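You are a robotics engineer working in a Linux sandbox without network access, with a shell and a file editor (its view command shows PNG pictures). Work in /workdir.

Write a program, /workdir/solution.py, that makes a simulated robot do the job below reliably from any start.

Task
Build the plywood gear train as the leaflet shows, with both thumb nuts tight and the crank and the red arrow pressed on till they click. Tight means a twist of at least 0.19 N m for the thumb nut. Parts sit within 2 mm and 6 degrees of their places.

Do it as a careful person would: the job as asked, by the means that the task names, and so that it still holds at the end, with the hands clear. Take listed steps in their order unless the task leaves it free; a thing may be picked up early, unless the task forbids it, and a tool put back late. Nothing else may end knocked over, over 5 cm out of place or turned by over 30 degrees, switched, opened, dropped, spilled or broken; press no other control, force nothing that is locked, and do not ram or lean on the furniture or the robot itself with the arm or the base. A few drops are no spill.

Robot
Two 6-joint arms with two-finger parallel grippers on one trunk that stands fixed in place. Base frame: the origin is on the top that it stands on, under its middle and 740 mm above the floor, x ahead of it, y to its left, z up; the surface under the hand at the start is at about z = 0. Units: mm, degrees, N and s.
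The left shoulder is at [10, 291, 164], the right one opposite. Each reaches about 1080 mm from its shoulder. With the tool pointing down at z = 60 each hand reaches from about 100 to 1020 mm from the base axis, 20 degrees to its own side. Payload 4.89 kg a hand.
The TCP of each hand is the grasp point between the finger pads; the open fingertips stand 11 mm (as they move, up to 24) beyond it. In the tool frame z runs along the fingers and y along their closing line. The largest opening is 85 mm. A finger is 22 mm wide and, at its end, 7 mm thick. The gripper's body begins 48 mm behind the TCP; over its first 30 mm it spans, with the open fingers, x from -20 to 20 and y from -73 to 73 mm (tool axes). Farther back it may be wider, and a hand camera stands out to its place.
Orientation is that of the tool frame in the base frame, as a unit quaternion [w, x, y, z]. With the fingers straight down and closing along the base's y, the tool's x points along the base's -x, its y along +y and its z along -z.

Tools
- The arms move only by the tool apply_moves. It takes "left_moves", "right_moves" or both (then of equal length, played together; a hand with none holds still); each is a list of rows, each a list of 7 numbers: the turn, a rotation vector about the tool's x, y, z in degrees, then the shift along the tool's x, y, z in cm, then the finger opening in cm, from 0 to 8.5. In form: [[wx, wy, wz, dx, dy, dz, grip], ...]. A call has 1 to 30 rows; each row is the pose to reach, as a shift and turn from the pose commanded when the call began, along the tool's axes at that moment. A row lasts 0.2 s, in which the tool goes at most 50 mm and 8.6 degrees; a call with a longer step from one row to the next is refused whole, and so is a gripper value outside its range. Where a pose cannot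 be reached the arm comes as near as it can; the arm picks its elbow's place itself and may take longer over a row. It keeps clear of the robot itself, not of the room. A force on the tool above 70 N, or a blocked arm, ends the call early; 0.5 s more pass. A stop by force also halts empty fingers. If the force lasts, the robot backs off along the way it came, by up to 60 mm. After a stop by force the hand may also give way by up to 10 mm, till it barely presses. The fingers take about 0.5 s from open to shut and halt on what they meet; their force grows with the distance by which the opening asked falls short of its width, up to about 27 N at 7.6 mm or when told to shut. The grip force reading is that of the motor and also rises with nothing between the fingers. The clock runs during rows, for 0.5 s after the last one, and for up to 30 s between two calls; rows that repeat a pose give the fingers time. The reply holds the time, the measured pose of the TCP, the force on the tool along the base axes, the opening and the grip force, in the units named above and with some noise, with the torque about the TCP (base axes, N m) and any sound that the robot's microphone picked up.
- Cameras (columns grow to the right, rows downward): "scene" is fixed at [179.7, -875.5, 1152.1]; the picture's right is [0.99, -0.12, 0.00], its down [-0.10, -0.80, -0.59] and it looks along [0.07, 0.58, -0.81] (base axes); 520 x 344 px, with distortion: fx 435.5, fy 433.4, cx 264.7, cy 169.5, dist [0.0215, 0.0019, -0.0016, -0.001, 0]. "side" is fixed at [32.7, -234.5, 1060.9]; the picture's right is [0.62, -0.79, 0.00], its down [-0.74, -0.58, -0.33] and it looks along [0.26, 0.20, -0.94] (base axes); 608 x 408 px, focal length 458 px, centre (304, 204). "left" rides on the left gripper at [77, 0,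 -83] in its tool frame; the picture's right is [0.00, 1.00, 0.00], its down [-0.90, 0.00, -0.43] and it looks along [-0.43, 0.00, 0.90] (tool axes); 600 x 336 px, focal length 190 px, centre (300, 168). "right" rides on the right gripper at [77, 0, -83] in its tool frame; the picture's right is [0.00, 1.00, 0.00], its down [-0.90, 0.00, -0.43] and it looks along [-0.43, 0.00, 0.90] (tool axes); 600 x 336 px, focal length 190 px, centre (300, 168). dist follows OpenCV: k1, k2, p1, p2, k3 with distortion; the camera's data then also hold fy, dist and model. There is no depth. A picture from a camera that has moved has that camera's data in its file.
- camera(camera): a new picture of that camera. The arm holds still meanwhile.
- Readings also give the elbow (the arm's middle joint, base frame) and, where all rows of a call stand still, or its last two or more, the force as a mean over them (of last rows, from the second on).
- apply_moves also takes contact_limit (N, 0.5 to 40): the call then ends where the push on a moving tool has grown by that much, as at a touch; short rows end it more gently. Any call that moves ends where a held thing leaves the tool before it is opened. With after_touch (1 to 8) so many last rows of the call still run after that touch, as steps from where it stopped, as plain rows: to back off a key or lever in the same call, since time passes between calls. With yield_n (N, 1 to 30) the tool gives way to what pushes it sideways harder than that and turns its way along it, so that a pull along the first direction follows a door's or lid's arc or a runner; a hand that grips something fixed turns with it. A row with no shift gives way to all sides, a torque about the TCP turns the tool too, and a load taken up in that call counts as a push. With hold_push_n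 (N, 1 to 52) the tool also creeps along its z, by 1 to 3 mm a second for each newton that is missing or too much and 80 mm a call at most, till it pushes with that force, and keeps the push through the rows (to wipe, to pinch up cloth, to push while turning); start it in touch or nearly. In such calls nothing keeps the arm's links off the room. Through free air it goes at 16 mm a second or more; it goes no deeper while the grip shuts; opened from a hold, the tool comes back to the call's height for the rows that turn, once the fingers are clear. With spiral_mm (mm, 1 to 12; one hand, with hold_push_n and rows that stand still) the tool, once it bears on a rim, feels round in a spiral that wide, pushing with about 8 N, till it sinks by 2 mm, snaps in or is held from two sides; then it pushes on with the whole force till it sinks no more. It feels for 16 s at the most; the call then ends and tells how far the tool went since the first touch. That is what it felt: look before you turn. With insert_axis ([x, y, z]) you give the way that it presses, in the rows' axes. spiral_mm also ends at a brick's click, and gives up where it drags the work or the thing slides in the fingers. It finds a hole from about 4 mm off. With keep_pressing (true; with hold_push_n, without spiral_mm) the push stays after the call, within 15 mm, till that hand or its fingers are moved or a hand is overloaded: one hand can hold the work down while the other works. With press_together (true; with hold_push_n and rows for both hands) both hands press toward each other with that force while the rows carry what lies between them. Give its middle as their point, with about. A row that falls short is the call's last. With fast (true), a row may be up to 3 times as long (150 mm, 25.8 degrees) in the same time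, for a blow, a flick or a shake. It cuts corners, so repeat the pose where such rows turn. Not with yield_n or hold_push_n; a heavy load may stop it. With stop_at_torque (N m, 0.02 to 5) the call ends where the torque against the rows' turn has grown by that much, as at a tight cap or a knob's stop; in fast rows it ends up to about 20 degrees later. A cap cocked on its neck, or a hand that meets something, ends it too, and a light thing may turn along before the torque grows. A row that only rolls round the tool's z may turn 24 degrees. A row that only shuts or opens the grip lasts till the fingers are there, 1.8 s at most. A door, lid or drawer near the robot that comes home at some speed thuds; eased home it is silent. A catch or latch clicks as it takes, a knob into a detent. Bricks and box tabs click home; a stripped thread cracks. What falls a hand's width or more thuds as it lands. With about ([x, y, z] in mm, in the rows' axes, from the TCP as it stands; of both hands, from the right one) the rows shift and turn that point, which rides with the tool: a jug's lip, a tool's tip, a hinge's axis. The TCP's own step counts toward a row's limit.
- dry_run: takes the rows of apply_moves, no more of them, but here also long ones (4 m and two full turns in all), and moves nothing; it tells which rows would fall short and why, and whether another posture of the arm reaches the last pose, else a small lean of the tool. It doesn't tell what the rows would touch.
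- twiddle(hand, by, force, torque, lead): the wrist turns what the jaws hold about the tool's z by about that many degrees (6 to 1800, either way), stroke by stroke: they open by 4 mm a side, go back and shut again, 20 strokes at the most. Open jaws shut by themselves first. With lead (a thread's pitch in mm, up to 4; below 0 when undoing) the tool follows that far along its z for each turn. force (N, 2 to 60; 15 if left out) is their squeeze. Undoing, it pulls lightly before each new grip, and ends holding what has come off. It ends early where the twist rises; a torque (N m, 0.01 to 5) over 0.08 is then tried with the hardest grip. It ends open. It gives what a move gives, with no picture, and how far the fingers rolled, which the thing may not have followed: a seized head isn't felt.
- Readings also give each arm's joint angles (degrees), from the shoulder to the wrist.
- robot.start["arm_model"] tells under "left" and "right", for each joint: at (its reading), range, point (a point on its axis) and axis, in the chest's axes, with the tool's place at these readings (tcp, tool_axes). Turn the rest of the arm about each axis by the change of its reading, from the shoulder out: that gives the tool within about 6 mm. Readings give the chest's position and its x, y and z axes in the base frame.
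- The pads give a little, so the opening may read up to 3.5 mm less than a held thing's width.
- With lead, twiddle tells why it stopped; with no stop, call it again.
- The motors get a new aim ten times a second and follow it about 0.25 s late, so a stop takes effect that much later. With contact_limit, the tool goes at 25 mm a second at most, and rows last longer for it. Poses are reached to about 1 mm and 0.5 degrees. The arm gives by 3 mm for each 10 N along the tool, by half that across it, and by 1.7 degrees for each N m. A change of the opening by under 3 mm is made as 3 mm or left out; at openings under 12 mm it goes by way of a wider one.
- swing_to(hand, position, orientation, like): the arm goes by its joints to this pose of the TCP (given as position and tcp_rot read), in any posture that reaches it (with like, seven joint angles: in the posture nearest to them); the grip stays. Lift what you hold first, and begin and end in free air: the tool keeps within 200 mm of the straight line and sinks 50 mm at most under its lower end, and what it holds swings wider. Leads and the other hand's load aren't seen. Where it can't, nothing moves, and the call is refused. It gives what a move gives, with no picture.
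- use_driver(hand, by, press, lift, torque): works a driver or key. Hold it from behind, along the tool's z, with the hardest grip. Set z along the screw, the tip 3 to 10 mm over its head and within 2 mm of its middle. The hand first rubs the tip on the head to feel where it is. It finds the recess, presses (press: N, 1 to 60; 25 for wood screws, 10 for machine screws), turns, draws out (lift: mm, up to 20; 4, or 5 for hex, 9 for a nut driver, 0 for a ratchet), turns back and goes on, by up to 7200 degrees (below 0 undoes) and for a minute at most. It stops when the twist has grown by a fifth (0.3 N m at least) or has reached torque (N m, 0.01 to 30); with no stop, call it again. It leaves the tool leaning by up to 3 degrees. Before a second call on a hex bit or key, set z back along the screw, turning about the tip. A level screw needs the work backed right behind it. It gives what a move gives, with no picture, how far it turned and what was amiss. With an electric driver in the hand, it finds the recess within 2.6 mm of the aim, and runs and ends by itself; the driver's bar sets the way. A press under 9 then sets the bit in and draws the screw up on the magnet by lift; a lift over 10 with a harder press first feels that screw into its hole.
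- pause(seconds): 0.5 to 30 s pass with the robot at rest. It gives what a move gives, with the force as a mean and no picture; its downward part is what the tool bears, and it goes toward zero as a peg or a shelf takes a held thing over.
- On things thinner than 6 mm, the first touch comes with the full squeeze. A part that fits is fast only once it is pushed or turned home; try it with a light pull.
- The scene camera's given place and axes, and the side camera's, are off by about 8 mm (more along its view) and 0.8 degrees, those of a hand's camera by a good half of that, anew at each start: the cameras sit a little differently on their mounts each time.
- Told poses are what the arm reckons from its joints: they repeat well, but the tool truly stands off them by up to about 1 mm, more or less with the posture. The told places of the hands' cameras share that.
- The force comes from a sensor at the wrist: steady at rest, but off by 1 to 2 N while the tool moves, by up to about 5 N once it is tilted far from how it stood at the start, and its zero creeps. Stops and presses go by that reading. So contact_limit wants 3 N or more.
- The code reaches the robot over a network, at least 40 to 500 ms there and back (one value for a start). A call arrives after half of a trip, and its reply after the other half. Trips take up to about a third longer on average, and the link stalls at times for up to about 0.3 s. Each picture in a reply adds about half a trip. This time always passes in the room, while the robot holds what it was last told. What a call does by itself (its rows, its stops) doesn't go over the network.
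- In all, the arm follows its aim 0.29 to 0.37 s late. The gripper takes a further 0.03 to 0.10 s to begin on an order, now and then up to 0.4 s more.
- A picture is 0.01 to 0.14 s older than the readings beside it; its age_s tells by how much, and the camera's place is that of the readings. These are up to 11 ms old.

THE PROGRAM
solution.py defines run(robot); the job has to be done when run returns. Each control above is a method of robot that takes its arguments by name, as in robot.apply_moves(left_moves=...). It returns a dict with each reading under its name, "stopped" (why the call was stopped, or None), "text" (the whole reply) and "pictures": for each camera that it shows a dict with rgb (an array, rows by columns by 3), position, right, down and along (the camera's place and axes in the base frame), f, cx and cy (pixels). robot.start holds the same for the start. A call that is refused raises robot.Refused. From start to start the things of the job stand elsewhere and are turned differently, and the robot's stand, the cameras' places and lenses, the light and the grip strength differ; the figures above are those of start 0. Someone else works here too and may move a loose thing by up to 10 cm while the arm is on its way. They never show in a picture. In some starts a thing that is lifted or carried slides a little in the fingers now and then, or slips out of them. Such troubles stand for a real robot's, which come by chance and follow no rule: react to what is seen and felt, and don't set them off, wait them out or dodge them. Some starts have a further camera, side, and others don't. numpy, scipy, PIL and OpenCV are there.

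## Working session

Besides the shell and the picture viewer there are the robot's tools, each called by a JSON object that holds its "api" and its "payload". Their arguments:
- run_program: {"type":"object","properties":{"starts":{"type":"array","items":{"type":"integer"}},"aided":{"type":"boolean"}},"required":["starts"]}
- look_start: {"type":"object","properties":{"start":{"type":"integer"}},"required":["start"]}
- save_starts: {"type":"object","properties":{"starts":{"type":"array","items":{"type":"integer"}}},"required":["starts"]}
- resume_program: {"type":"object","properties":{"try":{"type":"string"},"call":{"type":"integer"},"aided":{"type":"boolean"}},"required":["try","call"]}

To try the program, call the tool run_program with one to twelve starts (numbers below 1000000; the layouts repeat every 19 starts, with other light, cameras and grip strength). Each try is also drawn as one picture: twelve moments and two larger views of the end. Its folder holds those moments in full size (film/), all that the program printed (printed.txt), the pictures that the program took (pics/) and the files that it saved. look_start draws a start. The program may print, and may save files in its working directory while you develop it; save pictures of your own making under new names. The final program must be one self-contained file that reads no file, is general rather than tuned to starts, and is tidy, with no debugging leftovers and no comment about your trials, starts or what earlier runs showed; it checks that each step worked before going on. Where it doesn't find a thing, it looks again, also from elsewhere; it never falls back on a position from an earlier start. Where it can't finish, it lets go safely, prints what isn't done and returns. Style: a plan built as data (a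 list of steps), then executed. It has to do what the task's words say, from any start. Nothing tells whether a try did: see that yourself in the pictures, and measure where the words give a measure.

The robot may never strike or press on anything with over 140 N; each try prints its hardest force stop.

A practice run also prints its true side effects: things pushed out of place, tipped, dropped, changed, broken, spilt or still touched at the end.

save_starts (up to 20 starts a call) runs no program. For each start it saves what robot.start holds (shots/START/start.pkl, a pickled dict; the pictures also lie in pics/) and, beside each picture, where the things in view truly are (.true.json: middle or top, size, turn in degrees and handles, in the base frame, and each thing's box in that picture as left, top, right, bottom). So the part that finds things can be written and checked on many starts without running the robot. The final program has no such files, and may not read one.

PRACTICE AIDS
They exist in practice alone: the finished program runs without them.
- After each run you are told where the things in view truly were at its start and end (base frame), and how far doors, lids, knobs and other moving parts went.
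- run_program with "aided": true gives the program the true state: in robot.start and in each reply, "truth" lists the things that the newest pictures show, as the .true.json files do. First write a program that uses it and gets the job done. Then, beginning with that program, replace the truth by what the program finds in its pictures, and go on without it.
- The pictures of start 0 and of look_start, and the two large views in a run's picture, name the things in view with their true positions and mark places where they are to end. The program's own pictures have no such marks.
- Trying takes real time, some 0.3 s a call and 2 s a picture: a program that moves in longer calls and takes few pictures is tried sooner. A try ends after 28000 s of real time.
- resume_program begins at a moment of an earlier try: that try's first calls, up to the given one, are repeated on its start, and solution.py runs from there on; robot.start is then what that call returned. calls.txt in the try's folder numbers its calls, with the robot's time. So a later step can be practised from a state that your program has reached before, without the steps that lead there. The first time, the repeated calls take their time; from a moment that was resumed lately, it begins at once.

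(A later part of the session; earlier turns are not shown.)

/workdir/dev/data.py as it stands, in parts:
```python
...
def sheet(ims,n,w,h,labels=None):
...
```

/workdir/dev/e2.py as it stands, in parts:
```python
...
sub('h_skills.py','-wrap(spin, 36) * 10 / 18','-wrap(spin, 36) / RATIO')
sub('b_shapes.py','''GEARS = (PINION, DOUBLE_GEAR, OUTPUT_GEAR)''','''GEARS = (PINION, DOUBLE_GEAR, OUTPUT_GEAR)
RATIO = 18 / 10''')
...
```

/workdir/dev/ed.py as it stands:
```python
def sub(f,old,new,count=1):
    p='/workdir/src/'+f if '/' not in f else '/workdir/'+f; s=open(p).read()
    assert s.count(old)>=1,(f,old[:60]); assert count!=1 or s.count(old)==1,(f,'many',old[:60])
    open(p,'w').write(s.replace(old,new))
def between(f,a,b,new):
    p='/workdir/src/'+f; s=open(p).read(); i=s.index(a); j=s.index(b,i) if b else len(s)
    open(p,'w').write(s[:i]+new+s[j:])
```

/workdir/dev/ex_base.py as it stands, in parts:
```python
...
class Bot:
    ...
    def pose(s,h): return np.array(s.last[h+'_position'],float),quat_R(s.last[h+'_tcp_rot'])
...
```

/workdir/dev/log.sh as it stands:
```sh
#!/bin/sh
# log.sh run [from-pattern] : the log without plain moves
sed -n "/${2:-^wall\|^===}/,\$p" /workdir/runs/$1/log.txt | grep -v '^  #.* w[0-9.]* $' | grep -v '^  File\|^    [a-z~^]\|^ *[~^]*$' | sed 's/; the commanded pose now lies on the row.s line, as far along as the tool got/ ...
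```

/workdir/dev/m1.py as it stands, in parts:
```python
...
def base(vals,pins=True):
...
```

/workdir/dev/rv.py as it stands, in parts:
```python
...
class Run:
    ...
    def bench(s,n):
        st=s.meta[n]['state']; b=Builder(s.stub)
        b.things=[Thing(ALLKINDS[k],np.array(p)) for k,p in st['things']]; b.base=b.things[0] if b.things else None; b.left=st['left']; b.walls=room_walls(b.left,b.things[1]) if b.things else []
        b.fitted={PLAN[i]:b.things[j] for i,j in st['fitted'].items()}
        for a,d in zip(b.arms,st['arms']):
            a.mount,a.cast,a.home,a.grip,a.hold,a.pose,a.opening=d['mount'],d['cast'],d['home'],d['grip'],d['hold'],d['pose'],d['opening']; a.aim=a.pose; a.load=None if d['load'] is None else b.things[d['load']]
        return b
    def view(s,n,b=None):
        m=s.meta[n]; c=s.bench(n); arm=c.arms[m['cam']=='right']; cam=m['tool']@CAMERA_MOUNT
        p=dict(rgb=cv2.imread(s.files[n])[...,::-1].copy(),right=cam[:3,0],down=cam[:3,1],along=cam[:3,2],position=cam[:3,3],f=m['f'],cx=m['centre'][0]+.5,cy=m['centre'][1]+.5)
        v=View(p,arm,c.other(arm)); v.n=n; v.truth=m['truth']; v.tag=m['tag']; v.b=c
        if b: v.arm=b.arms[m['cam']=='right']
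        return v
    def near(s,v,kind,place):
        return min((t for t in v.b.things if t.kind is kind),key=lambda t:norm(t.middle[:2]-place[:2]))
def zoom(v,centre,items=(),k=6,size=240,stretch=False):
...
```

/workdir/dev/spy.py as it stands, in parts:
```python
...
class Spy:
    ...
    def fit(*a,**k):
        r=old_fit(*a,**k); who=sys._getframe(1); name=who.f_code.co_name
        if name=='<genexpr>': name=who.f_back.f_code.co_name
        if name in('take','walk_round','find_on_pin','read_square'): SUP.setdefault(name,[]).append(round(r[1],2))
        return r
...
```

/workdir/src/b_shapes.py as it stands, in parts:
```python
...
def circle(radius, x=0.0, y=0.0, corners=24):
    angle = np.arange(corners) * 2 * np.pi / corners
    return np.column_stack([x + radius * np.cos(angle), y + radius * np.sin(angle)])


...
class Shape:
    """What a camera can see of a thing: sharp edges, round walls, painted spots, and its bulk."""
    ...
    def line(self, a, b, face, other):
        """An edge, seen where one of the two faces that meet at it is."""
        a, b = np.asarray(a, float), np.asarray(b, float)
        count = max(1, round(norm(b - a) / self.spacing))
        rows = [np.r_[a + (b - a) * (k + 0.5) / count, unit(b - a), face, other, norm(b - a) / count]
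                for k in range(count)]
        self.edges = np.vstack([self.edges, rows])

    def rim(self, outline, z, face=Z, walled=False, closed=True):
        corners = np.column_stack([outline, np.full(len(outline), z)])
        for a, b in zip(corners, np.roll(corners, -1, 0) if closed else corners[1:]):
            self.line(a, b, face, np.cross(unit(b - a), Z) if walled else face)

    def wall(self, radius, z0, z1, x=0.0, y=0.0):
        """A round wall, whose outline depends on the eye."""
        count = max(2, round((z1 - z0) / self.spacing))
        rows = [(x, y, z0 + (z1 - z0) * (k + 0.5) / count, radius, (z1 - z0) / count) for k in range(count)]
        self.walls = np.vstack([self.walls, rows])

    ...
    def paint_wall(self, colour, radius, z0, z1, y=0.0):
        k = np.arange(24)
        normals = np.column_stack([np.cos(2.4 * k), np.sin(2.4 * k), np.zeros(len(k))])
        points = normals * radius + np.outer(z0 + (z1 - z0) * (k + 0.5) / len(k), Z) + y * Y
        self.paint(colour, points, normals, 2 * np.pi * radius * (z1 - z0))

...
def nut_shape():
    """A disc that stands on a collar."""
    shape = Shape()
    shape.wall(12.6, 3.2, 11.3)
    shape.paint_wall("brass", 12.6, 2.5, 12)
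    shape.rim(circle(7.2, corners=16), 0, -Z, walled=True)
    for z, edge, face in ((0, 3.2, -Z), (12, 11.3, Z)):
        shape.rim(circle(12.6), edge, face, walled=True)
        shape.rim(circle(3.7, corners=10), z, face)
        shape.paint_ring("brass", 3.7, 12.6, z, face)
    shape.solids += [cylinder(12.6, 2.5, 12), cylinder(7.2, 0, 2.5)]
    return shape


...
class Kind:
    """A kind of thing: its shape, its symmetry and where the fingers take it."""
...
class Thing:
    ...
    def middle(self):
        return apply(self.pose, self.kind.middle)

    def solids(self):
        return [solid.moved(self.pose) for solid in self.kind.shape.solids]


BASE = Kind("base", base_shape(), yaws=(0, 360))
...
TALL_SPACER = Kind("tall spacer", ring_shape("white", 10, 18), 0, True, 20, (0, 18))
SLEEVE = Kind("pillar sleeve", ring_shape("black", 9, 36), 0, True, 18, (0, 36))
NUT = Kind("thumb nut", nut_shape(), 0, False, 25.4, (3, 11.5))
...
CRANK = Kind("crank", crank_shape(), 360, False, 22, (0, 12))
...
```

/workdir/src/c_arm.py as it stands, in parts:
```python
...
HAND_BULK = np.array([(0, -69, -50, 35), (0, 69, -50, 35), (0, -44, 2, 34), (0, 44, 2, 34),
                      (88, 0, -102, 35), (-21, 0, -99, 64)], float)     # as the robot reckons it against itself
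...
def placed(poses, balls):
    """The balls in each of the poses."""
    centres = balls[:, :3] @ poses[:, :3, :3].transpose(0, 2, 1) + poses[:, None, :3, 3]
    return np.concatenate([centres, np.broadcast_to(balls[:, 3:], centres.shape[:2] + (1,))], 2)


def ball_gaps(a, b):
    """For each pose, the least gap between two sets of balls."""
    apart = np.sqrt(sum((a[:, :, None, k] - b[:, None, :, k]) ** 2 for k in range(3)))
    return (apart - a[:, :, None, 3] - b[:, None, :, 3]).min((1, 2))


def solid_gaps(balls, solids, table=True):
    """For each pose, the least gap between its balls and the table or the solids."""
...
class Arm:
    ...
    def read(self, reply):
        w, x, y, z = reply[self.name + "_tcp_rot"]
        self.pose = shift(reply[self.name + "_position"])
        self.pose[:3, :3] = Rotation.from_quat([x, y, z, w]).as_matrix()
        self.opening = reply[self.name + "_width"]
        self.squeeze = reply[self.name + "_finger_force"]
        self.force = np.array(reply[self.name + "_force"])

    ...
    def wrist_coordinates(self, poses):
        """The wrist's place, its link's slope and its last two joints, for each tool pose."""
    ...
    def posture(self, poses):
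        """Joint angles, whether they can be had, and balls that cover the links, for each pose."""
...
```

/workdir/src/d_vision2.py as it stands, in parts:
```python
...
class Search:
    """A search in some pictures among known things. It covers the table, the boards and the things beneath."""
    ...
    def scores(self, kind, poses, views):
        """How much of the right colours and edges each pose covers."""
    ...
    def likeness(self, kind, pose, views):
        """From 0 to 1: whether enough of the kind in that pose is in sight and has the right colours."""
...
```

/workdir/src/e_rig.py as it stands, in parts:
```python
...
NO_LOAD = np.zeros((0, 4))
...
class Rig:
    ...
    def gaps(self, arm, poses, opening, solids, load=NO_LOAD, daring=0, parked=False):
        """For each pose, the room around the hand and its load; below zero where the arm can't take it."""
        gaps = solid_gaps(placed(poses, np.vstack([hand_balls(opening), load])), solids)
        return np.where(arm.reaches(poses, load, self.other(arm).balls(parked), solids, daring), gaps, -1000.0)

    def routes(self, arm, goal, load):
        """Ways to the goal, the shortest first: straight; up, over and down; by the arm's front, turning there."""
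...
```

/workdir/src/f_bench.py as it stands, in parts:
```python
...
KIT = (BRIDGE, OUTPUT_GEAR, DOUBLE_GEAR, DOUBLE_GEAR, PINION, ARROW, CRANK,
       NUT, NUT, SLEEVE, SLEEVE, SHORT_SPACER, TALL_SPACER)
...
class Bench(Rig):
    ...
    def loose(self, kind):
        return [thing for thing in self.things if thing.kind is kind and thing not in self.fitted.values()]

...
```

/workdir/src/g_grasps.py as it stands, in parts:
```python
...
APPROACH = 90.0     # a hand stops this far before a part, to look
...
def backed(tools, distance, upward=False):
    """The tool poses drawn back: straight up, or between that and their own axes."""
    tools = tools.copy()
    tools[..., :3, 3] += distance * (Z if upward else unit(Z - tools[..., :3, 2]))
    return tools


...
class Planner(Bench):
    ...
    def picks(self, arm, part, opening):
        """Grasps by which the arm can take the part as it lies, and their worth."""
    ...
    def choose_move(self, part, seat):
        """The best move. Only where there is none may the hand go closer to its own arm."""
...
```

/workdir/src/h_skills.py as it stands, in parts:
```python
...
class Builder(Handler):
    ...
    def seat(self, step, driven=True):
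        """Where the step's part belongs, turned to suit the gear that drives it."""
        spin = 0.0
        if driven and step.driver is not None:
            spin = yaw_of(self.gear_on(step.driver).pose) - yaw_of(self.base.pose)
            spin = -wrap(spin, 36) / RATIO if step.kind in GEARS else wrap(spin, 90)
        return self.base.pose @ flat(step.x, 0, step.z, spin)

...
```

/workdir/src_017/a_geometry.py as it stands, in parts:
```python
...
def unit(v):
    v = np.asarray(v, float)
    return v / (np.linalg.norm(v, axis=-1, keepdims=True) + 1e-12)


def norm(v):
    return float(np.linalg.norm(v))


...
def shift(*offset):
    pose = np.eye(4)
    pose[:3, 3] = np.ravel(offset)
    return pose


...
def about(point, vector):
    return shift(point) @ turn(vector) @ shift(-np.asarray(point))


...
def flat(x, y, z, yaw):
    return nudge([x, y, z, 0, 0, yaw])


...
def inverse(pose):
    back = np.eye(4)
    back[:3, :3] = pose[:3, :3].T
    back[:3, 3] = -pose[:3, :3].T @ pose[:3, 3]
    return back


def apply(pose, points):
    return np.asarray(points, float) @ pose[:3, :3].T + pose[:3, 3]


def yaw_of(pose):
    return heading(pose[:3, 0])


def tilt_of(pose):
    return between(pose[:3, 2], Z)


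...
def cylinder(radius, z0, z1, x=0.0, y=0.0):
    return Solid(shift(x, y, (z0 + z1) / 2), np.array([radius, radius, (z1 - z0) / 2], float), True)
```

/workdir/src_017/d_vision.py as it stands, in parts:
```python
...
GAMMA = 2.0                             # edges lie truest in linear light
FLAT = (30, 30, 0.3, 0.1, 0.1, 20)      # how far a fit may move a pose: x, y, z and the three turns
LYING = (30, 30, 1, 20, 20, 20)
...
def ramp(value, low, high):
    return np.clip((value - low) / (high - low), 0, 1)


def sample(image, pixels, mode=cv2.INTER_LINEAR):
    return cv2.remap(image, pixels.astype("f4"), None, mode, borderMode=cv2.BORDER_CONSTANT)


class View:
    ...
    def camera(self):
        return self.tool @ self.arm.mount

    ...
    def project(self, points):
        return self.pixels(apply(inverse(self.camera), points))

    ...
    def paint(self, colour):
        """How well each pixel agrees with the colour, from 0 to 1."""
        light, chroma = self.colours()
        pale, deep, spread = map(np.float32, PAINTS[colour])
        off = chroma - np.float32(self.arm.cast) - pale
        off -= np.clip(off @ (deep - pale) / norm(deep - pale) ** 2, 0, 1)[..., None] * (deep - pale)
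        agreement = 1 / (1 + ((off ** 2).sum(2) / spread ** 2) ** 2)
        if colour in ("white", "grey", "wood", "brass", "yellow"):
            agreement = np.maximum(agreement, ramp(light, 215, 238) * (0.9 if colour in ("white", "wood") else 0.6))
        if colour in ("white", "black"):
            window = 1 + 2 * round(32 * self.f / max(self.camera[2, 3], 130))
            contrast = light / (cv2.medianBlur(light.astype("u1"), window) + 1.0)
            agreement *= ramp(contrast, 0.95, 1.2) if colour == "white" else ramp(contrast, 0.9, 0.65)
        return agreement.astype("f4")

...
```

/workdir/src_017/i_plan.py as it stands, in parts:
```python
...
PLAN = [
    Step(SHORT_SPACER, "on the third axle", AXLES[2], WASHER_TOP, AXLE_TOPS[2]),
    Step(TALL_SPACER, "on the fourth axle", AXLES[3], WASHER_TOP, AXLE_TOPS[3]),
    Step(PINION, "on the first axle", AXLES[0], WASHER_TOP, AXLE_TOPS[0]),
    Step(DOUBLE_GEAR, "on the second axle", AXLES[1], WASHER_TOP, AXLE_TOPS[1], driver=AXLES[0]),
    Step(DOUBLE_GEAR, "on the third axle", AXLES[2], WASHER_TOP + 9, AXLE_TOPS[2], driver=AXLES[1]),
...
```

```bash
cd /workdir && sh dev/log.sh 018_start64 '=== step 7' 230 | head -30; echo; sh dev/log.sh 018_start57 '=== step 10' 230 | head -22; echo; sh dev/log.sh 018_start69 '=== step 10' 260 | head -70
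```

```text
=== step 7 the pillar sleeve on the second post call 281 clock 613.2
 spot 284 0.21 pillar sleeve c[ 149.59 -298.73   17.95] yaw 108.0 tilt 0.0 ~err[ 0.6 -0.7 -0. ] yaw -29 tilt 0
 spot 287 0.19 pillar sleeve c[ 149.59 -298.73   17.95] yaw 108.0 tilt 0.0 ~err[ 0.6 -0.7 -0. ] yaw -29 tilt 0
 spot 291 0.25 pillar sleeve c[ 149.59 -298.73   17.95] yaw 108.0 tilt 0.0 ~err[ 0.6 -0.7 -0. ] yaw -29 tilt 0
 spot 294 0.24 pillar sleeve c[ 149.59 -298.73   17.95] yaw 108.0 tilt 0.0 ~err[ 0.6 -0.7 -0. ] yaw -29 tilt 0
TROUBLE #294 the pillar sleeve is no longer where it was
the pillar sleeve on the second post: the pillar sleeve is no longer where it was
 stock [('base', [293.0, 2.0, 37.0]), ('leaflet', [565.0, -44.0, 132.0]), ('bridge board', [270.0, -305.0, 15.0]), ('gear board', [270.0, 290.0, 8.0]), ('bridge plate', [332.0, -305.0, 28.0]), ('arrow', [149.0, -348.0, 6.0]), ('cr
 spot 350 0.13 pillar sleeve c[ 149.58 -298.62   17.82] yaw -59.1 tilt 180.0 ~err[ 0.6 -0.6 -0.2] yaw -29 tilt 0
 spot 353 0.20 pillar sleeve c[ 149.58 -298.62   17.82] yaw -59.1 tilt 180.0 ~err[ 0.6 -0.6 -0.2] yaw -29 tilt 0
 spot 356 0.10 pillar sleeve c[ 149.58 -298.62   17.82] yaw -59.1 tilt 180.0 ~err[ 0.6 -0.6 -0.2] yaw -29 tilt 0
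 spot 360 0.14 pillar sleeve c[ 149.58 -298.62   17.82] yaw -59.1 tilt 180.0 ~err[ 0.6 -0.6 -0.2] yaw -29 tilt 0
TROUBLE #360 the pillar sleeve is no longer where it was
the pillar sleeve on the second post: the pillar sleeve is no longer where it was
 stock [('base', [293.0, 2.0, 37.0]), ('leaflet', [565.0, -44.0, 132.0]), ('bridge board', [270.0, -305.0, 15.0]), ('gear board', [270.0, 290.0, 8.0]), ('bridge plate', [332.0, -305.0, 28.0]), ('arrow', [149.0, -348.0, 6.0]), ('cr
 spot 416 0.14 pillar sleeve c[ 149.7  -298.74   18.03] yaw 69.0 tilt 0.0 ~err[ 0.7 -0.7  0. ] yaw -29 tilt 0
 spot 419 0.18 pillar sleeve c[ 149.7  -298.74   18.03] yaw 69.0 tilt 0.0 ~err[ 0.7 -0.7  0. ] yaw -29 tilt 0
 spot 422 0.15 pillar sleeve c[ 149.7  -298.74   18.03] yaw 69.0 tilt 0.0 ~err[ 0.7 -0.7  0. ] yaw -29 tilt 0
 spot 426 0.13 pillar sleeve c[ 149.7  -298.74   18.03] yaw 69.0 tilt 0.0 ~err[ 0.7 -0.7  0. ] yaw -29 tilt 0
TROUBLE #426 the pillar sleeve is no longer where it was
the pillar sleeve on the second post: the pillar sleeve is no longer where it was
 stock [('base', [293.0, 2.0, 37.0]), ('leaflet', [565.0, -44.0, 132.0]), ('bridge board', [270.0, -305.0, 15.0]), ('gear board', [270.0, 290.0, 8.0]), ('bridge plate', [332.0, -305.0, 28.0]), ('arrow', [149.0, -348.0, 6.0]), ('cr
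 spot 483 0.18 pillar sleeve c[ 149.5  -298.56   18.03] yaw 138.7 tilt 0.0 ~err[ 0.5 -0.6  0. ] yaw -29 tilt 0
 spot 486 0.15 pillar sleeve c[ 149.5  -298.56   18.03] yaw 138.7 tilt 0.0 ~err[ 0.5 -0.6  0. ] yaw -29 tilt 0
 spot 489 0.10 pillar sleeve c[ 149.5  -298.56   18.03] yaw 138.7 tilt 0.0 ~err[ 0.5 -0.6  0. ] yaw -29 tilt 0
 spot 493 0.09 pillar sleeve c[ 149.5  -298.56   18.03] yaw 138.7 tilt 0.0 ~err[ 0.5 -0.6  0. ] yaw -29 tilt 0
TROUBLE #493 the pillar sleeve is no longer where it was
the pillar sleeve on the second post: the pillar sleeve is no longer where it was
 stock [('base', [293.0, 2.0, 37.0]), ('leaflet', [565.0, -44.0, 132.0]), ('bridge board', [270.0, -305.0, 15.0]), ('gear board', [270.0, 290.0, 8.0]), ('bridge plate', [332.0, -305.0, 28.0]), ('arrow', [149.0, -348.0, 6.0]), ('cr
 spot 549 0.17 pillar sleeve c[ 149.58 -298.56   18.02] yaw 103.6 tilt 0.0 ~err[ 0.6 -0.6  0. ] yaw -29 tilt 0

=== step 10 the thumb nut tight on the second post call 334 clock 875.3
 spot 337 0.77 thumb nut c[ 239.2  -482.74    5.94] yaw -151.7 tilt 180.0 ~err[-0.8 -0.7 -0.1] yaw 131 tilt 180
 round 4 thumb nut c[ 239.73 -482.77    5.36] yaw -152.9 tilt 180.0 ~err[-0.3 -0.8 -0.6] yaw 131 tilt 180
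   sups walk_round [0.54, 0.49, 0.43, 0.24] 
 move right interim lean 60/30 worth -0.14 open 41 daring 0 goal [ 320.   -264.     28.12] tilt 90
TROUBLE #348 there is no clear way for the right hand
the thumb nut tight on the second post: there is no clear way for the right hand
 spot 352 0.70 thumb nut c[ 240.16 -482.85    5.95] yaw -152.0 tilt 180.0 ~err[ 0.2 -0.9 -0.1] yaw 131 tilt 180
 round 4 thumb nut c[ 240.16 -482.8     5.76] yaw -152.0 tilt 180.0 ~err[ 0.2 -0.8 -0.2] yaw 131 tilt 180
   sups walk_round [0.45, 0.32] 
 move right interim lean 60/30 worth -0.15 open 41 daring 0 goal [ 320.   -264.     28.12] tilt 90
TROUBLE #362 there is no clear way for the right hand
the thumb nut tight on the second post: there is no clear way for the right hand
 spot 366 0.77 thumb nut c[ 239.91 -482.86    5.95] yaw -152.7 tilt 180.0 ~err[-0.1 -0.9 -0.1] yaw 131 tilt 180
 round 4 thumb nut c[ 240.01 -482.8     5.71] yaw -153.3 tilt 180.0 ~err[ 0.  -0.8 -0.3] yaw 131 tilt 180
   sups walk_round [0.46, 0.33] 
 move right interim lean 60/30 worth -0.13 open 41 daring 0 goal [ 320.   -264.     28.12] tilt 90
TROUBLE #376 there is no clear way for the right hand
the thumb nut tight on the second post: there is no clear way for the right hand
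 spot 380 0.76 thumb nut c[ 240.13 -482.82    5.94] yaw -153.6 tilt 180.0 ~err[ 0.1 -0.8 -0.1] yaw 131 tilt 180
 round 4 thumb nut c[ 240.09 -482.82    5.75] yaw -153.9 tilt 180.0 ~err[ 0.1 -0.8 -0.3] yaw 131 tilt 180
   sups walk_round [0.47, 0.33] 

=== step 10 the thumb nut tight on the second post call 426 clock 885.6
 spot 429 0.38 thumb nut c[ 211.75 -426.25   11.35] yaw 59.1 tilt 61.4 ~err[ 0.7 -0.2 -0.6] yaw 62 tilt 62
 spot 429 0.38 thumb nut c[ 211.75 -426.23   11.34] yaw 58.3 tilt 61.4 ~err[ 0.8 -0.2 -0.7] yaw 62 tilt 62
 move right interim lean 30/30 worth 0.98 open 41 daring 0 goal [ 353.67 -161.33   12.66] tilt 60
TROUBLE #434 the thumb nut seems to have moved
the thumb nut tight on the second post: the thumb nut seems to have moved
 spot 438 0.37 thumb nut c[ 208.59 -426.25    8.68] yaw 54.2 tilt 123.9 ~err[-2.4 -0.3 -3.3] yaw 62 tilt 62
 spot 438 0.37 thumb nut c[ 208.63 -426.25    8.81] yaw 54.0 tilt 124.1 ~err[-2.4 -0.3 -3.2] yaw 62 tilt 62
 move right interim lean 34/61 worth 0.18 open 41 daring 0 goal [ 352.9  -165.78    4.13] tilt 30
   felt False miss [-0.  -0.5  0. ] 
   sups take [0.27, 0.31, 0.31] 
 load 448 sup 0.43 d [-0.1 -0.4  0. ] [-0.  -0.1 -0.5] thumb nut c[ 349.58 -164.61   98.29] yaw 34.4 tilt 30.2 ~err[ 0.6 -0.6  0.3] yaw 40 tilt 30
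  #449 942s  r30 contact=4 p[ 360.2 -172.6   27.8] F[ 1.1 -3.1  0.3] T[ 0.21  0.11 -0.21] w25.6 stopped in row 30 (right hand): TOUCH
   felt True miss [-0.6  0.5  2.3] h 2.6
 spot 454 0.82 thumb nut c[ 366.23 -196.04    5.99] yaw -78.1 tilt 0.0 ~err[ 0.2 -0.  -0. ] yaw -4 tilt 180
 spot 457 0.75 thumb nut c[ 366.42 -196.27    5.88] yaw -77.6 tilt 0.0 ~err[ 0.4 -0.3 -0.1] yaw -4 tilt 180
 spot 466 0.56 thumb nut c[ 366.73 -196.52    4.85] yaw -77.6 tilt 0.0 ~err[ 0.7 -0.5 -1.1] yaw -4 tilt 180
 round 4 thumb nut c[ 366.76 -196.42    4.33] yaw -79.4 tilt 0.0 ~err[ 0.8 -0.4 -1.7] yaw -4 tilt 180
   sups walk_round [0.31, 0.31, 0.24, 0.32, 0.41, 0.37] 
 move right direct lean 0/0 worth 1.84 open 41 daring 0 goal [221.25 -80.37  62.29] tilt 0
   felt False miss [-0.1 -0.2  0.2] 
   sups take [0.56, 0.47] 
 load 476 sup 0.4 d [-0.5 -0.5  1. ] [-0.1 -4.   0.2] thumb nut c[222.01 -80.68 112.49] yaw -34.1 tilt 4.1 ~err[ 2.   0.3 -3.5] yaw 42 tilt 179
 base sup 0.57 d [-0.18  0.52] -0.07 err[0.5 0.7 0.1] yaw -154 tilt 0
   felt False miss [ 0.3  0.1 -0.8] h 80.3
 load 479 sup 0.4 d [ 0.1 -0.   0. ] [-0.   0.1 -0.1] thumb nut c[221.29 -79.7   86.5 ] yaw -33.9 tilt 0.1 ~err[ 1.3  0.3 -3.5] yaw 42 tilt 176
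 base sup 0.56 d [-0.06 -0.73] -0.27 err[ 0.4 -0.   0.1] yaw -154 tilt 0
   felt False miss [ 0.4  0.3 -0.4] h 61.4
 base sup 0.55 d [0.27 0.24] 0.07 err[0.7 0.2 0.1] yaw -154 tilt 0
 onpin 483 None thumb nut c[221.22 -79.63  67.4 ] yaw -33.9 tilt 0.1 ~err[ 2.2  0.4 -0.6] yaw 41 tilt 180
   sups find_on_pin [0.38, 0.17, 0.15, 0.1] 
 base sup 0.50 d [-1.07  0.96] 0.61 err[-0.4  1.1  0.1] yaw -154 tilt 0
 onpin 493 None thumb nut c[221.22 -79.63  67.4 ] yaw -33.9 tilt 0.1 ~err[ 2.2  0.4 -0.6] yaw 41 tilt 180
   sups find_on_pin [0.39, 0.21, 0.15, 0.12] 
TROUBLE #493 the thumb nut is not down on its seat
the thumb nut tight on the second post: the thumb nut is not down on its seat
 base sup 0.48 d [ 0.1  -0.19] -0.32 err[-0.3  0.9  0.4] yaw -154 tilt 0
 onpin 504 -2.1 thumb nut c[219.92 -79.46  65.91] yaw -34.0 tilt 0.1 ~err[ 0.9  0.5 -2.1] yaw 41 tilt 180
   sups find_on_pin [0.39, 0.23, 0.15, 0.11] 
TROUBLE #504 neither hand can take the thumb nut where it lies
the thumb nut tight on the second post: neither hand can take the thumb nut where it lies
 base sup 0.50 d [ 0.79 -0.5 ] 0.07 err[0.5 0.4 0.3] yaw -154 tilt 0
 onpin 514 -2.1 thumb nut c[220.41 -79.88  65.87] yaw -34.1 tilt 0.2 ~err[ 1.4  0.1 -2.1] yaw 41 tilt 180
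   sups find_on_pin [0.44, 0.14, 0.13, 0.12] 
TROUBLE #514 neither hand can take the thumb nut where it lies
the thumb nut tight on the second post: neither hand can take the thumb nut where it lies
 base sup 0.47 d [-0.95  0.71] 0.14 err[-0.4  1.2  0.2] yaw -154 tilt 0
 onpin 524 -2.1 thumb nut c[220.44 -79.37  65.92] yaw -33.9 tilt 0.1 ~err[ 1.4  0.6 -2.1] yaw 41 tilt 180
   sups find_on_pin [0.36, 0.34, 0.12, 0.12] 
TROUBLE #524 neither hand can take the thumb nut where it lies
the thumb nut tight on the second post: neither hand can take the thumb nut where it lies
 base sup 0.51 d [ 0.12 -0.5 ] -0.25 err[-0.4  0.7  0.5] yaw -154 tilt 0
 onpin 535 -2.1 thumb nut c[220.05 -79.82  65.85] yaw -34.2 tilt 0.2 ~err[ 1.1  0.2 -2.1] yaw 41 tilt 180
   sups find_on_pin [0.4, 0.12, 0.16, 0.1] 
TROUBLE #535 neither hand can take the thumb nut where it lies
the thumb nut tight on the second post: neither hand can take the thumb nut where it lies
 base sup 0.51 d [ 0.79 -0.15] 0.09 err[0.4 0.5 0.3] yaw -154 tilt 0
 onpin 545 None thumb nut c[220.05 -79.82  65.85] yaw -34.2 tilt 0.2 ~err[ 1.1  0.2 -2.1] yaw 41 tilt 180
   sups find_on_pin [0.44, 0.14, 0.13, 0.12] 
 spot 548 0.41 thumb nut c[220.22 -79.51  68.84] yaw 143.2 tilt 180.0 ~err[1.2 0.5 0.8] yaw 41 tilt 180
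 spot 558 0.35 thumb nut c[220.15 -79.23  68.58] yaw 140.9 tilt 180.0 ~err[1.2 0.8 0.6] yaw 41 tilt 180
 round 4 thumb nut c[220.14 -79.25  68.46] yaw 140.3 tilt 180.0 ~err[1.1 0.7 0.5] yaw 41 tilt 180
   sups walk_round [0.35, 0.27] 
TROUBLE #558 neither hand can take the thumb nut where it lies
the thumb nut tight on the second post: neither hand can take the thumb nut where it lies
 base sup 0.52 d [-0.42  0.06] 0.03 err[0.  0.6 0.3] yaw -154 tilt 0
 onpin 568 0.4 thumb nut c[219.97 -79.88  68.41] yaw 140.4 tilt 179.8 ~err[1.  0.1 0.4] yaw 41 tilt 180
   sups find_on_pin [0.44, 0.41, 0.16, 0.16] 
TROUBLE #568 neither hand can take the thumb nut where it lies
the thumb nut tight on the second post: neither hand can take the thumb nut where it lies
```

```bash
cd /workdir && export OMP_NUM_THREADS=1 OPENBLAS_NUM_THREADS=1 && cat > dev/t4.py <<'E'
exec(open('/workdir/dev/rv.py').read())
ims=[];L=[]
R=Run('018_start64')
for n in (284,287,291,294,350,353):
    v=R.view(n); t=min([t for t in v.truth if t['name']=='pillar sleeve'] or [dict(centre=[149,-298,18])],key=lambda t:abs(t['centre'][1]+298)); p=flat(149,-298,0,0)
    S=Search([v],[t for t in v.b.things if not(t.kind is SLEEVE and norm(t.middle-(149,-298,18))<9)])
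    print(n,v.camera[:3,3].round(),'sup %.2f'%fit(SLEEVE,p,[v],S.solids,FLAT)[1],'score %.2f'%S.scores(SLEEVE,p[None],[v])[0],'like %.2f'%S.likeness(SLEEVE,p,[v]),'open',sample(S.open[v],v.project(np.array([[149,-298,18.]]))[None]))
    ims+= [zoom(v,(149,-298,18),[],4,300)]; L+=[n]
R=Run('018_start69')
for n in [n for n in R.meta if 454<=n<=472][:6]:
    v=R.view(n)
    ims+= [zoom(v,(366,-196,6),[],6,300)]; L+=[n]
cv2.imwrite('v/a.png',sheet(ims,6,300,300,L))
E
python dev/t4.py
```

```text
284 [ 154. -314.  218.] sup 0.47 score 0.05 like 0.00 open [[1.]]
287 [ 155. -322.  327.] sup 0.36 score 0.06 like 0.01 open [[1.]]
291 [ 252. -222.  300.] sup 0.60 score 0.61 like 1.00 open [[1.]]
294 [ 127. -292.  327.] sup 0.00 score 0.00 like 0.00 open [[0.]]
350 [ 135. -303.  218.] sup 0.49 score 0.08 like 0.00 open [[1.]]
353 [ 127. -306.  327.] sup 0.39 score 0.08 like 0.00 open [[1.]]
```

View /workdir/v/a.png

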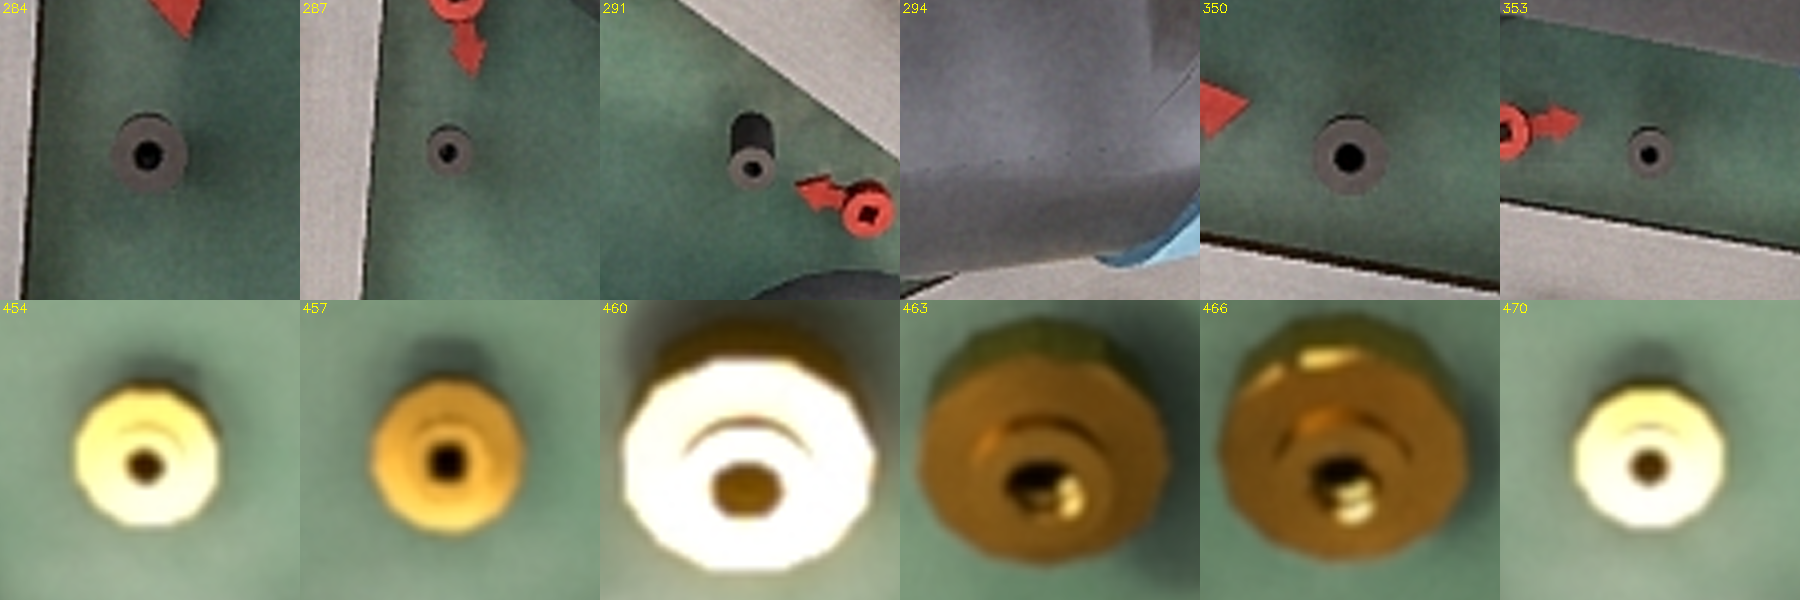

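```bash
cd /workdir && export OMP_NUM_THREADS=1 OPENBLAS_NUM_THREADS=1 && cat > dev/n1.py <<'E'
exec(open('/workdir/dev/rv.py').read())
def nut_sets(pattern='01[4-9]_*'):
    for d in sorted(glob.glob('/workdir/runs/'+pattern+'/spy.pkl')):
        R=Run(d.split('/')[3]); ns=list(R.meta); i=0
        while i<len(ns):
            j=i
            while j+1<len(ns) and 'walk_round' in R.meta[ns[j+1]]['tag']: j+=1
            if j>i:
                b=R.bench(ns[j]); m=R.meta[ns[j]]; arm=b.arms[m['cam']=='right']; target=apply(m['tool']@arm.mount,unit((0,-.2,1))*120)
                t=min((t for t in b.things if t.kind in KIT),key=lambda t:norm(t.middle-target))
                if t.kind is NUT and norm(t.middle-target)<10:
                    T=[u for u in m['truth'] if u['name']=='thumb nut']; u=min(T,key=lambda u:norm(t.middle-u['centre']))
                    if u['tilt'] in(0,180): yield R.name+' %d'%ns[i],b,t,[R.view(n,b) for n in ns[i:j+1]],u
            i=j+1
def disc_shape():
    s=Shape(); s.wall(12.6,-3.8,3.8); s.paint_wall('brass',12.6,-4.5,4.5)
    for z,f in((-4.05,-Z),(4.05,Z)): s.rim(circle(12.6),z,f,walled=True)
    s.solids.append(cylinder(12.6,-4.5,4.5)); return s
DISC=Kind('disc',disc_shape())
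def collar_shape():
    s=Shape(1.0); s.paint_wall('brass',7.2,0,3); s.solids.append(cylinder(6,0,2))
    ring=np.column_stack([circle(7.2,corners=16),np.zeros(16)])
    for z in(0,3):
        for a,b in zip(ring,np.roll(ring,-1,0)): n=unit(a+b); s.line(a+z*Z,b+z*Z,n,n)
    return s
COLLAR=Kind('collar',collar_shape())
if __name__=='__main__':
  for name,b,t,V,u in nut_sets():
    floor=u['foot_top_z'][0]; so=b.solids(t)
    f=[fit(DISC,shift(*t.middle[:2],floor+z),V,so,(30,30,10,.01,.01,.01),(2,1.5,1,1)) for z in(7.25,4.75)]
    p,s=max(f,key=lambda r:r[1])
    c=fit(COLLAR,shift(*p[:2,3],floor+9.3),V,so,(.3,.3,.3,.01,.01,.01),(1,1))[1]
    g=[fit(NUT,shift(*p[:2,3],floor)@flip,V,so,(30,30,.01,.01,.01,.01),(2,1.5,1,1))[1] for flip in(np.eye(4),about(6*Z,180*X))]
    print(name,u['tilt'],len(V),'disc z %.1f %.1f sup %.2f'%(f[0][0][2,3]-floor,f[1][0][2,3]-floor,s),'collar %.2f'%c,'fixed %.2f'%(g[0]-g[1]))
E
python dev/n1.py | sort -k3,3n
```

```text
017_start66 336 0 4 disc z 7.4 7.4 sup 0.49 collar 0.06 fixed 0.26
017_start66 357 0 4 disc z 7.5 7.3 sup 0.48 collar 0.04 fixed 0.26
017_start66 400 0 3 disc z 7.5 7.5 sup 0.52 collar 0.04 fixed 0.22
017_start70 348 0 4 disc z 6.8 6.8 sup 0.46 collar 0.04 fixed 0.19
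017_start70 390 0 4 disc z 7.3 7.3 sup 0.50 collar 0.06 fixed 0.26
017_start72 343 0 4 disc z 7.7 7.7 sup 0.43 collar 0.03 fixed 0.22
017_start74 372 0 4 disc z 7.6 7.6 sup 0.46 collar 0.06 fixed 0.26
017_start74 415 0 4 disc z 7.9 7.9 sup 0.45 collar 0.06 fixed 0.21
018_start62 361 0 4 disc z 7.2 7.1 sup 0.44 collar 0.03 fixed 0.20
018_start62 404 0 4 disc z 7.4 7.4 sup 0.46 collar 0.04 fixed 0.23
018_start63 359 0 4 disc z 7.2 7.2 sup 0.47 collar 0.02 fixed 0.21
018_start63 401 0 4 disc z 5.8 5.8 sup 0.57 collar 0.02 fixed 0.09
018_start69 387 0 4 disc z 8.1 8.0 sup 0.42 collar 0.03 fixed 0.17
018_start73 368 0 4 disc z 6.9 6.8 sup 0.52 collar 0.02 fixed 0.21
018_start73 410 0 4 disc z 6.8 6.8 sup 0.54 collar 0.03 fixed 0.22
018_start75 373 0 4 disc z 7.6 7.5 sup 0.47 collar 0.05 fixed 0.18
018_start75 424 0 4 disc z 7.1 7.0 sup 0.42 collar 0.05 fixed 0.18
017_start66 286 180 4 disc z 4.5 4.6 sup 0.58 collar 0.52 fixed -0.14
017_start70 297 180 4 disc z 4.0 3.9 sup 0.48 collar 0.36 fixed -0.16
018_start57 337 180 4 disc z 4.0 3.5 sup 0.52 collar 0.32 fixed -0.13
018_start57 352 180 4 disc z 3.8 3.9 sup 0.53 collar 0.34 fixed -0.12
018_start57 366 180 4 disc z 3.7 3.8 sup 0.54 collar 0.32 fixed -0.12
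018_start57 380 180 4 disc z 3.8 3.9 sup 0.55 collar 0.32 fixed -0.14
018_start57 394 180 4 disc z 3.6 3.9 sup 0.53 collar 0.36 fixed -0.12
018_start57 408 180 4 disc z 3.8 4.0 sup 0.55 collar 0.36 fixed -0.15
018_start57 422 180 4 disc z 3.7 4.0 sup 0.55 collar 0.36 fixed -0.15
018_start57 436 180 4 disc z 3.9 4.1 sup 0.53 collar 0.38 fixed -0.13
018_start69 457 180 4 disc z 5.2 5.2 sup 0.44 collar 0.29 fixed -0.10
018_start69 548 180 4 disc z 5.1 5.0 sup 0.39 collar 0.31 fixed -0.10
```

```bash
cd /workdir && export OMP_NUM_THREADS=1 OPENBLAS_NUM_THREADS=1 && cat > dev/e4.py <<'E'
from ed import *
sub('b_shapes.py','''    shape.rim(circle(7.2, corners=16), 0, -Z, walled=True)
    for z, edge''','''    collar = np.column_stack([circle(7.2, corners=24), np.zeros(24)])
    for (a, b), z in itertools.product(zip(collar, np.roll(collar, -1, 0)), (0, 2.7)):
        shape.line(a + z * Z, b + z * Z, unit(a + b), unit(a + b))
    for z, edge''')
sub('d_vision.py','FLAT = (30, 30, 0.3, 0.1, 0.1, 20)      #','FLAT = (30, 30, 0.02, 0.02, 0.02, 20)   #')
sub('d_vision.py','''            agreement *= ramp(contrast, 0.95, 1.2) if colour == "white" else ramp(contrast, 0.9, 0.65)
''','''            among_colours = ramp(cv2.blur(agreement, (window, window)), 0.6, 0.4)
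            dark = np.maximum(ramp(contrast, 0.9, 0.65), among_colours * ramp(contrast, 1.6, 1.25))
            agreement *= ramp(contrast, 0.95, 1.2) if colour == "white" else dark
''')
E
cd dev; python e4.py; cd ..; python dev/n1.py | awk '{print $3,$NF}' | sort -n | tr '\n' ';'; python dev/t4.py; cat > dev/u4.py <<'E'
exec(open('/workdir/dev/rv.py').read())
# base refit: z fixed or not
E={}
for name in('018_start62','018_start63','018_start75','018_start69'):
    R=Run(name)
    for n,m in R.meta.items():
        if 'line_up' not in m['tag']: continue
        v=R.view(n); b=v.b; t=[t for t in m['truth'] if 'base' in t['name']]
        if not t: continue
        so=[s for x in [*b.fitted.values(),v.arm.load] for s in x.solids()]; level=flat(*b.base.pose[:2,3],0,yaw_of(b.base.pose))
        for sp in(FLAT,(30,30,.3,.1,.1,20)):
            p,s=fit(BASE,level,[v],so,sp,(5,3,2,1.5,1,1)); E.setdefault(sp,[]).append(np.r_[p[:2,3]-t[0]['centre'][:2],s])
for k,e in E.items(): print(k,np.sqrt((np.array(e)**2).mean(0)).round(3))
# no way
R=Run('018_start57'); n=max(k for k in R.meta if k<348); b=R.bench(n); step=PLAN[10]; part=b.loose(NUT)[0]
m=b.choose_move(part,b.seat(step)); arm=m.arm; arm.opening=m.opening; goal=backed(part.pose@m.grasp,APPROACH)
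print(arm.pose.round(1),goal.round(2),arm.wrist_coordinates(np.array([arm.pose,goal])).round(),arm.posture(np.array([arm.pose,goal]))[0].round())
so=b.solids()
for way in b.routes(arm,goal,NO_LOAD):
    g=b.gaps(arm,way,arm.opening,so); _,pos,links=arm.posture(way); hand=placed(way,HAND_BULK); k=g.argmin()
    print(len(way),k,(g<0).sum(),'%.0f'%g.min(),pos.all(),'%.0f %.0f %.0f'%(ball_gaps(hand,links[:,:15]).min(),ball_gaps(links[:,26:],links[:,:13]).min(),solid_gaps(links[:,15:],so).min()),g[-1])
R=Run('018_start69'); b=R.bench(504); part=b.loose(NUT)[0]; print(part.middle,len(b.things))
for arm in b.arms: print(len(b.picks(arm,part,41)[0]))
E
python dev/u4.py
```

```text
0 0.07;0 0.18;0 0.18;0 0.18;0 0.19;0 0.20;0 0.21;0 0.22;0 0.22;0 0.22;0 0.22;0 0.23;0 0.23;0 0.26;0 0.26;0 0.27;0 0.27;180 -0.11;180 -0.12;180 -0.12;180 -0.12;180 -0.13;180 -0.13;180 -0.13;180 -0.14;180 -0.14;180 -0.15;180 -0.16;180 -0.17;284 [ 154. -314.  218.] sup 0.47 score 0.22 like 1.00 open [[1.]]
287 [ 155. -322.  327.] sup 0.36 score 0.21 like 1.00 open [[1.]]
291 [ 252. -222.  300.] sup 0.60 score 0.76 like 1.00 open [[1.]]
294 [ 127. -292.  327.] sup 0.00 score 0.00 like 0.00 open [[0.]]
350 [ 135. -303.  218.] sup 0.49 score 0.22 like 1.00 open [[1.]]
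353 [ 127. -306.  327.] sup 0.39 score 0.22 like 1.00 open [[1.]]
(30, 30, 0.02, 0.02, 0.02, 20) [0.632 0.805 0.539]
(30, 30, 0.3, 0.1, 0.1, 20) [0.629 0.838 0.549]
[[ 9.000e-01 -1.000e-01 -3.000e-01  2.052e+02]
 [-1.000e-01 -1.000e+00  0.000e+00 -4.762e+02]
 [-3.000e-01 -0.000e+00 -9.000e-01  4.780e+01]
 [ 0.000e+00  0.000e+00  0.000e+00  1.000e+00]] [[ 1.4000e-01  9.6000e-01  2.5000e-01  2.2221e+02]
 [ 4.8000e-01 -2.9000e-01  8.3000e-01 -5.3957e+02]
 [ 8.7000e-01 -0.0000e+00 -5.0000e-01  1.0129e+02]
 [ 0.0000e+00  0.0000e+00  0.0000e+00  1.0000e+00]] [[ 288. -486.  275.  105.  104.  138.]
 [ 162. -740.  222.  150.   81.    5.]] [[-51. -31. 157. 110. 104. 138.]
 [-96.  -2. 138.  76.  81.   5.]]
127 9 103 -1000 True -43 59 28 72.03016141137215
155 4 98 -1000 True -33 67 38 72.03016141137215
155 4 74 -1000 True -10 67 38 72.03016141137215
166 4 11 -1000 True -2 67 38 72.03016141137215
166 4 11 -1000 True -2 67 38 72.03016141137215
179 4 11 -1000 True -2 67 38 72.03016141137215
179 4 11 -1000 True -2 67 38 72.03016141137215
193 4 11 -1000 True -2 67 38 72.03016141137215
193 4 11 -1000 True -2 67 38 72.03016141137215
200 4 50 -1000 True -48 67 38 72.03016141137215
200 4 11 -1000 True -2 67 38 72.03016141137215
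211 4 38 -1000 True -15 67 38 72.03016141137215
211 4 11 -1000 True -2 67 38 72.03016141137215
224 4 11 -1000 True -2 67 38 72.03016141137215
224 4 11 -1000 True -2 67 38 72.03016141137215
238 4 11 -1000 True -2 67 38 72.03016141137215
238 4 11 -1000 True -2 67 38 72.03016141137215
[221.22063926 -79.62776443  67.39750045] 17
0
0
```

```bash
cd /workdir && export OMP_NUM_THREADS=1 OPENBLAS_NUM_THREADS=1 && sh dev/log.sh 018_start67 '=== step 1' 200 | head -24; cat > dev/t5.py <<'E'
exec(open('/workdir/dev/rv.py').read())
ims=[];L=[]
for name,k,upto,c in(('018_start61',SLEEVE,338,(337,45,38)),('018_start67',TALL_SPACER,138,(305,237,25)),('018_start73',CRANK,586,(314,-21,9))):
    R=Run(name); ns=[n for n in R.meta if n<=upto][-3:]
    for n in ns:
        v=R.view(n); t=R.near(v,k,np.array(c))
        ims+= [zoom(v,c,[(k,t.pose)],2.2,400)]; L+=[name+' %d'%n]
    print(name,t.middle.round(1),'%.0f'%tilt_of(t.pose),apply(inverse(v.b.base.pose),t.middle).round(1),[u for u in v.truth if norm(np.subtract(u['centre'],c))<3])
cv2.imwrite('v/a.png',sheet(ims,3,400,400,L))
E
python dev/t5.py
```

```text
=== step 1 the tall spacer on the fourth axle call 110 clock 251.0
 spot 113 0.89 tall spacer c[311.17 324.48  25.66] yaw 18.5 tilt 0.0 ~err[ 0.2 -0.5  0.7] yaw -128 tilt 0
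 move left direct lean 0/0 worth 1.98 open 36 daring 0 goal [348.55 105.15  22.19] tilt 0
   felt False miss [ 0.3 -0.1  0.1] 
   sups take [0.67, 0.67] 
  #121 276s  l29  p[321.4 261.9 156.7] F[0.1 0.1 0. ] T[-0.02  0.01  0.02] w0.0 heard: thud | stopped in row 10 (left hand): the held thing left the tool
TROUBLE #121 the tall spacer slipped out of the fingers
the tall spacer on the fourth axle: the tall spacer slipped out of the fingers
 spot 125 0.74 tall spacer c[304.35 237.75  26.99] yaw 10.3 tilt 90.0 ~err[-0.6  0.7  2. ] yaw 10 tilt 90
 spot 128 0.73 tall spacer c[304.56 237.52  26.47] yaw 10.2 tilt 90.0 ~err[-0.4  0.5  1.5] yaw 10 tilt 90
 spot 138 0.76 tall spacer c[304.73 237.38  25.46] yaw 10.0 tilt 90.1 ~err[-0.3  0.4  0.5] yaw 10 tilt 90
 round 4 tall spacer c[304.71 237.4   25.42] yaw 10.0 tilt 90.2 ~err[-0.3  0.4  0.4] yaw 10 tilt 90
   sups walk_round [0.6] 
TROUBLE #138 neither hand can take the tall spacer where it lies
the tall spacer on the fourth axle: neither hand can take the tall spacer where it lies
 spot 142 0.84 tall spacer c[304.89 237.    25.42] yaw 10.1 tilt 89.3 ~err[-0.1 -0.   0.4] yaw 10 tilt 90
 spot 151 0.76 tall spacer c[304.88 237.33  25.55] yaw 10.1 tilt 89.9 ~err[-0.1  0.3  0.6] yaw 10 tilt 90
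 round 4 tall spacer c[304.89 237.34  25.59] yaw 10.1 tilt 89.9 ~err[-0.1  0.3  0.6] yaw 10 tilt 90
   sups walk_round [0.57] 
TROUBLE #151 neither hand can take the tall spacer where it lies
the tall spacer on the fourth axle: neither hand can take the tall spacer where it lies
 spot 155 0.86 tall spacer c[304.8  237.31  25.66] yaw 10.4 tilt 89.3 ~err[-0.2  0.3  0.7] yaw 10 tilt 90
 spot 164 0.79 tall spacer c[305.   237.37  25.85] yaw 10.0 tilt 89.9 ~err[-0.   0.4  0.8] yaw 10 tilt 90
 round 4 tall spacer c[305.01 237.37  25.88] yaw 10.0 tilt 89.9 ~err[0.  0.4 0.9] yaw 10 tilt 90
018_start61 [336.9  45.2  37.9] 0 [99.8 14.2 38. ] [{'name': 'pillar sleeve', 'centre': [337.0, 45.0, 38.0], 'size': [18.0, 18.0, 36.0], 'yaw': 32.0, 'tilt': 0, 'foot_top_z': [20.0, 56.0]}]
018_start67 [304.6 237.5  26.5] 90 [100.1 134.7  26. ] [{'name': 'tall spacer', 'centre': [305.0, 237.0, 25.0], 'size': [20.0, 20.0, 18.0], 'yaw': 10.0, 'tilt': 90, 'foot_top_z': [12.0, 38.0]}]
018_start73 [314.  -20.6   9.6] 89 [-12.1 -81.7   9.8] [{'name': 'crank', 'centre': [314.0, -21.0, 9.0], 'size': [22.0, 46.0, 22.0], 'yaw': 174.0, 'tilt': 90, 'foot_top_z': [-5.0, 23.0]}]
```

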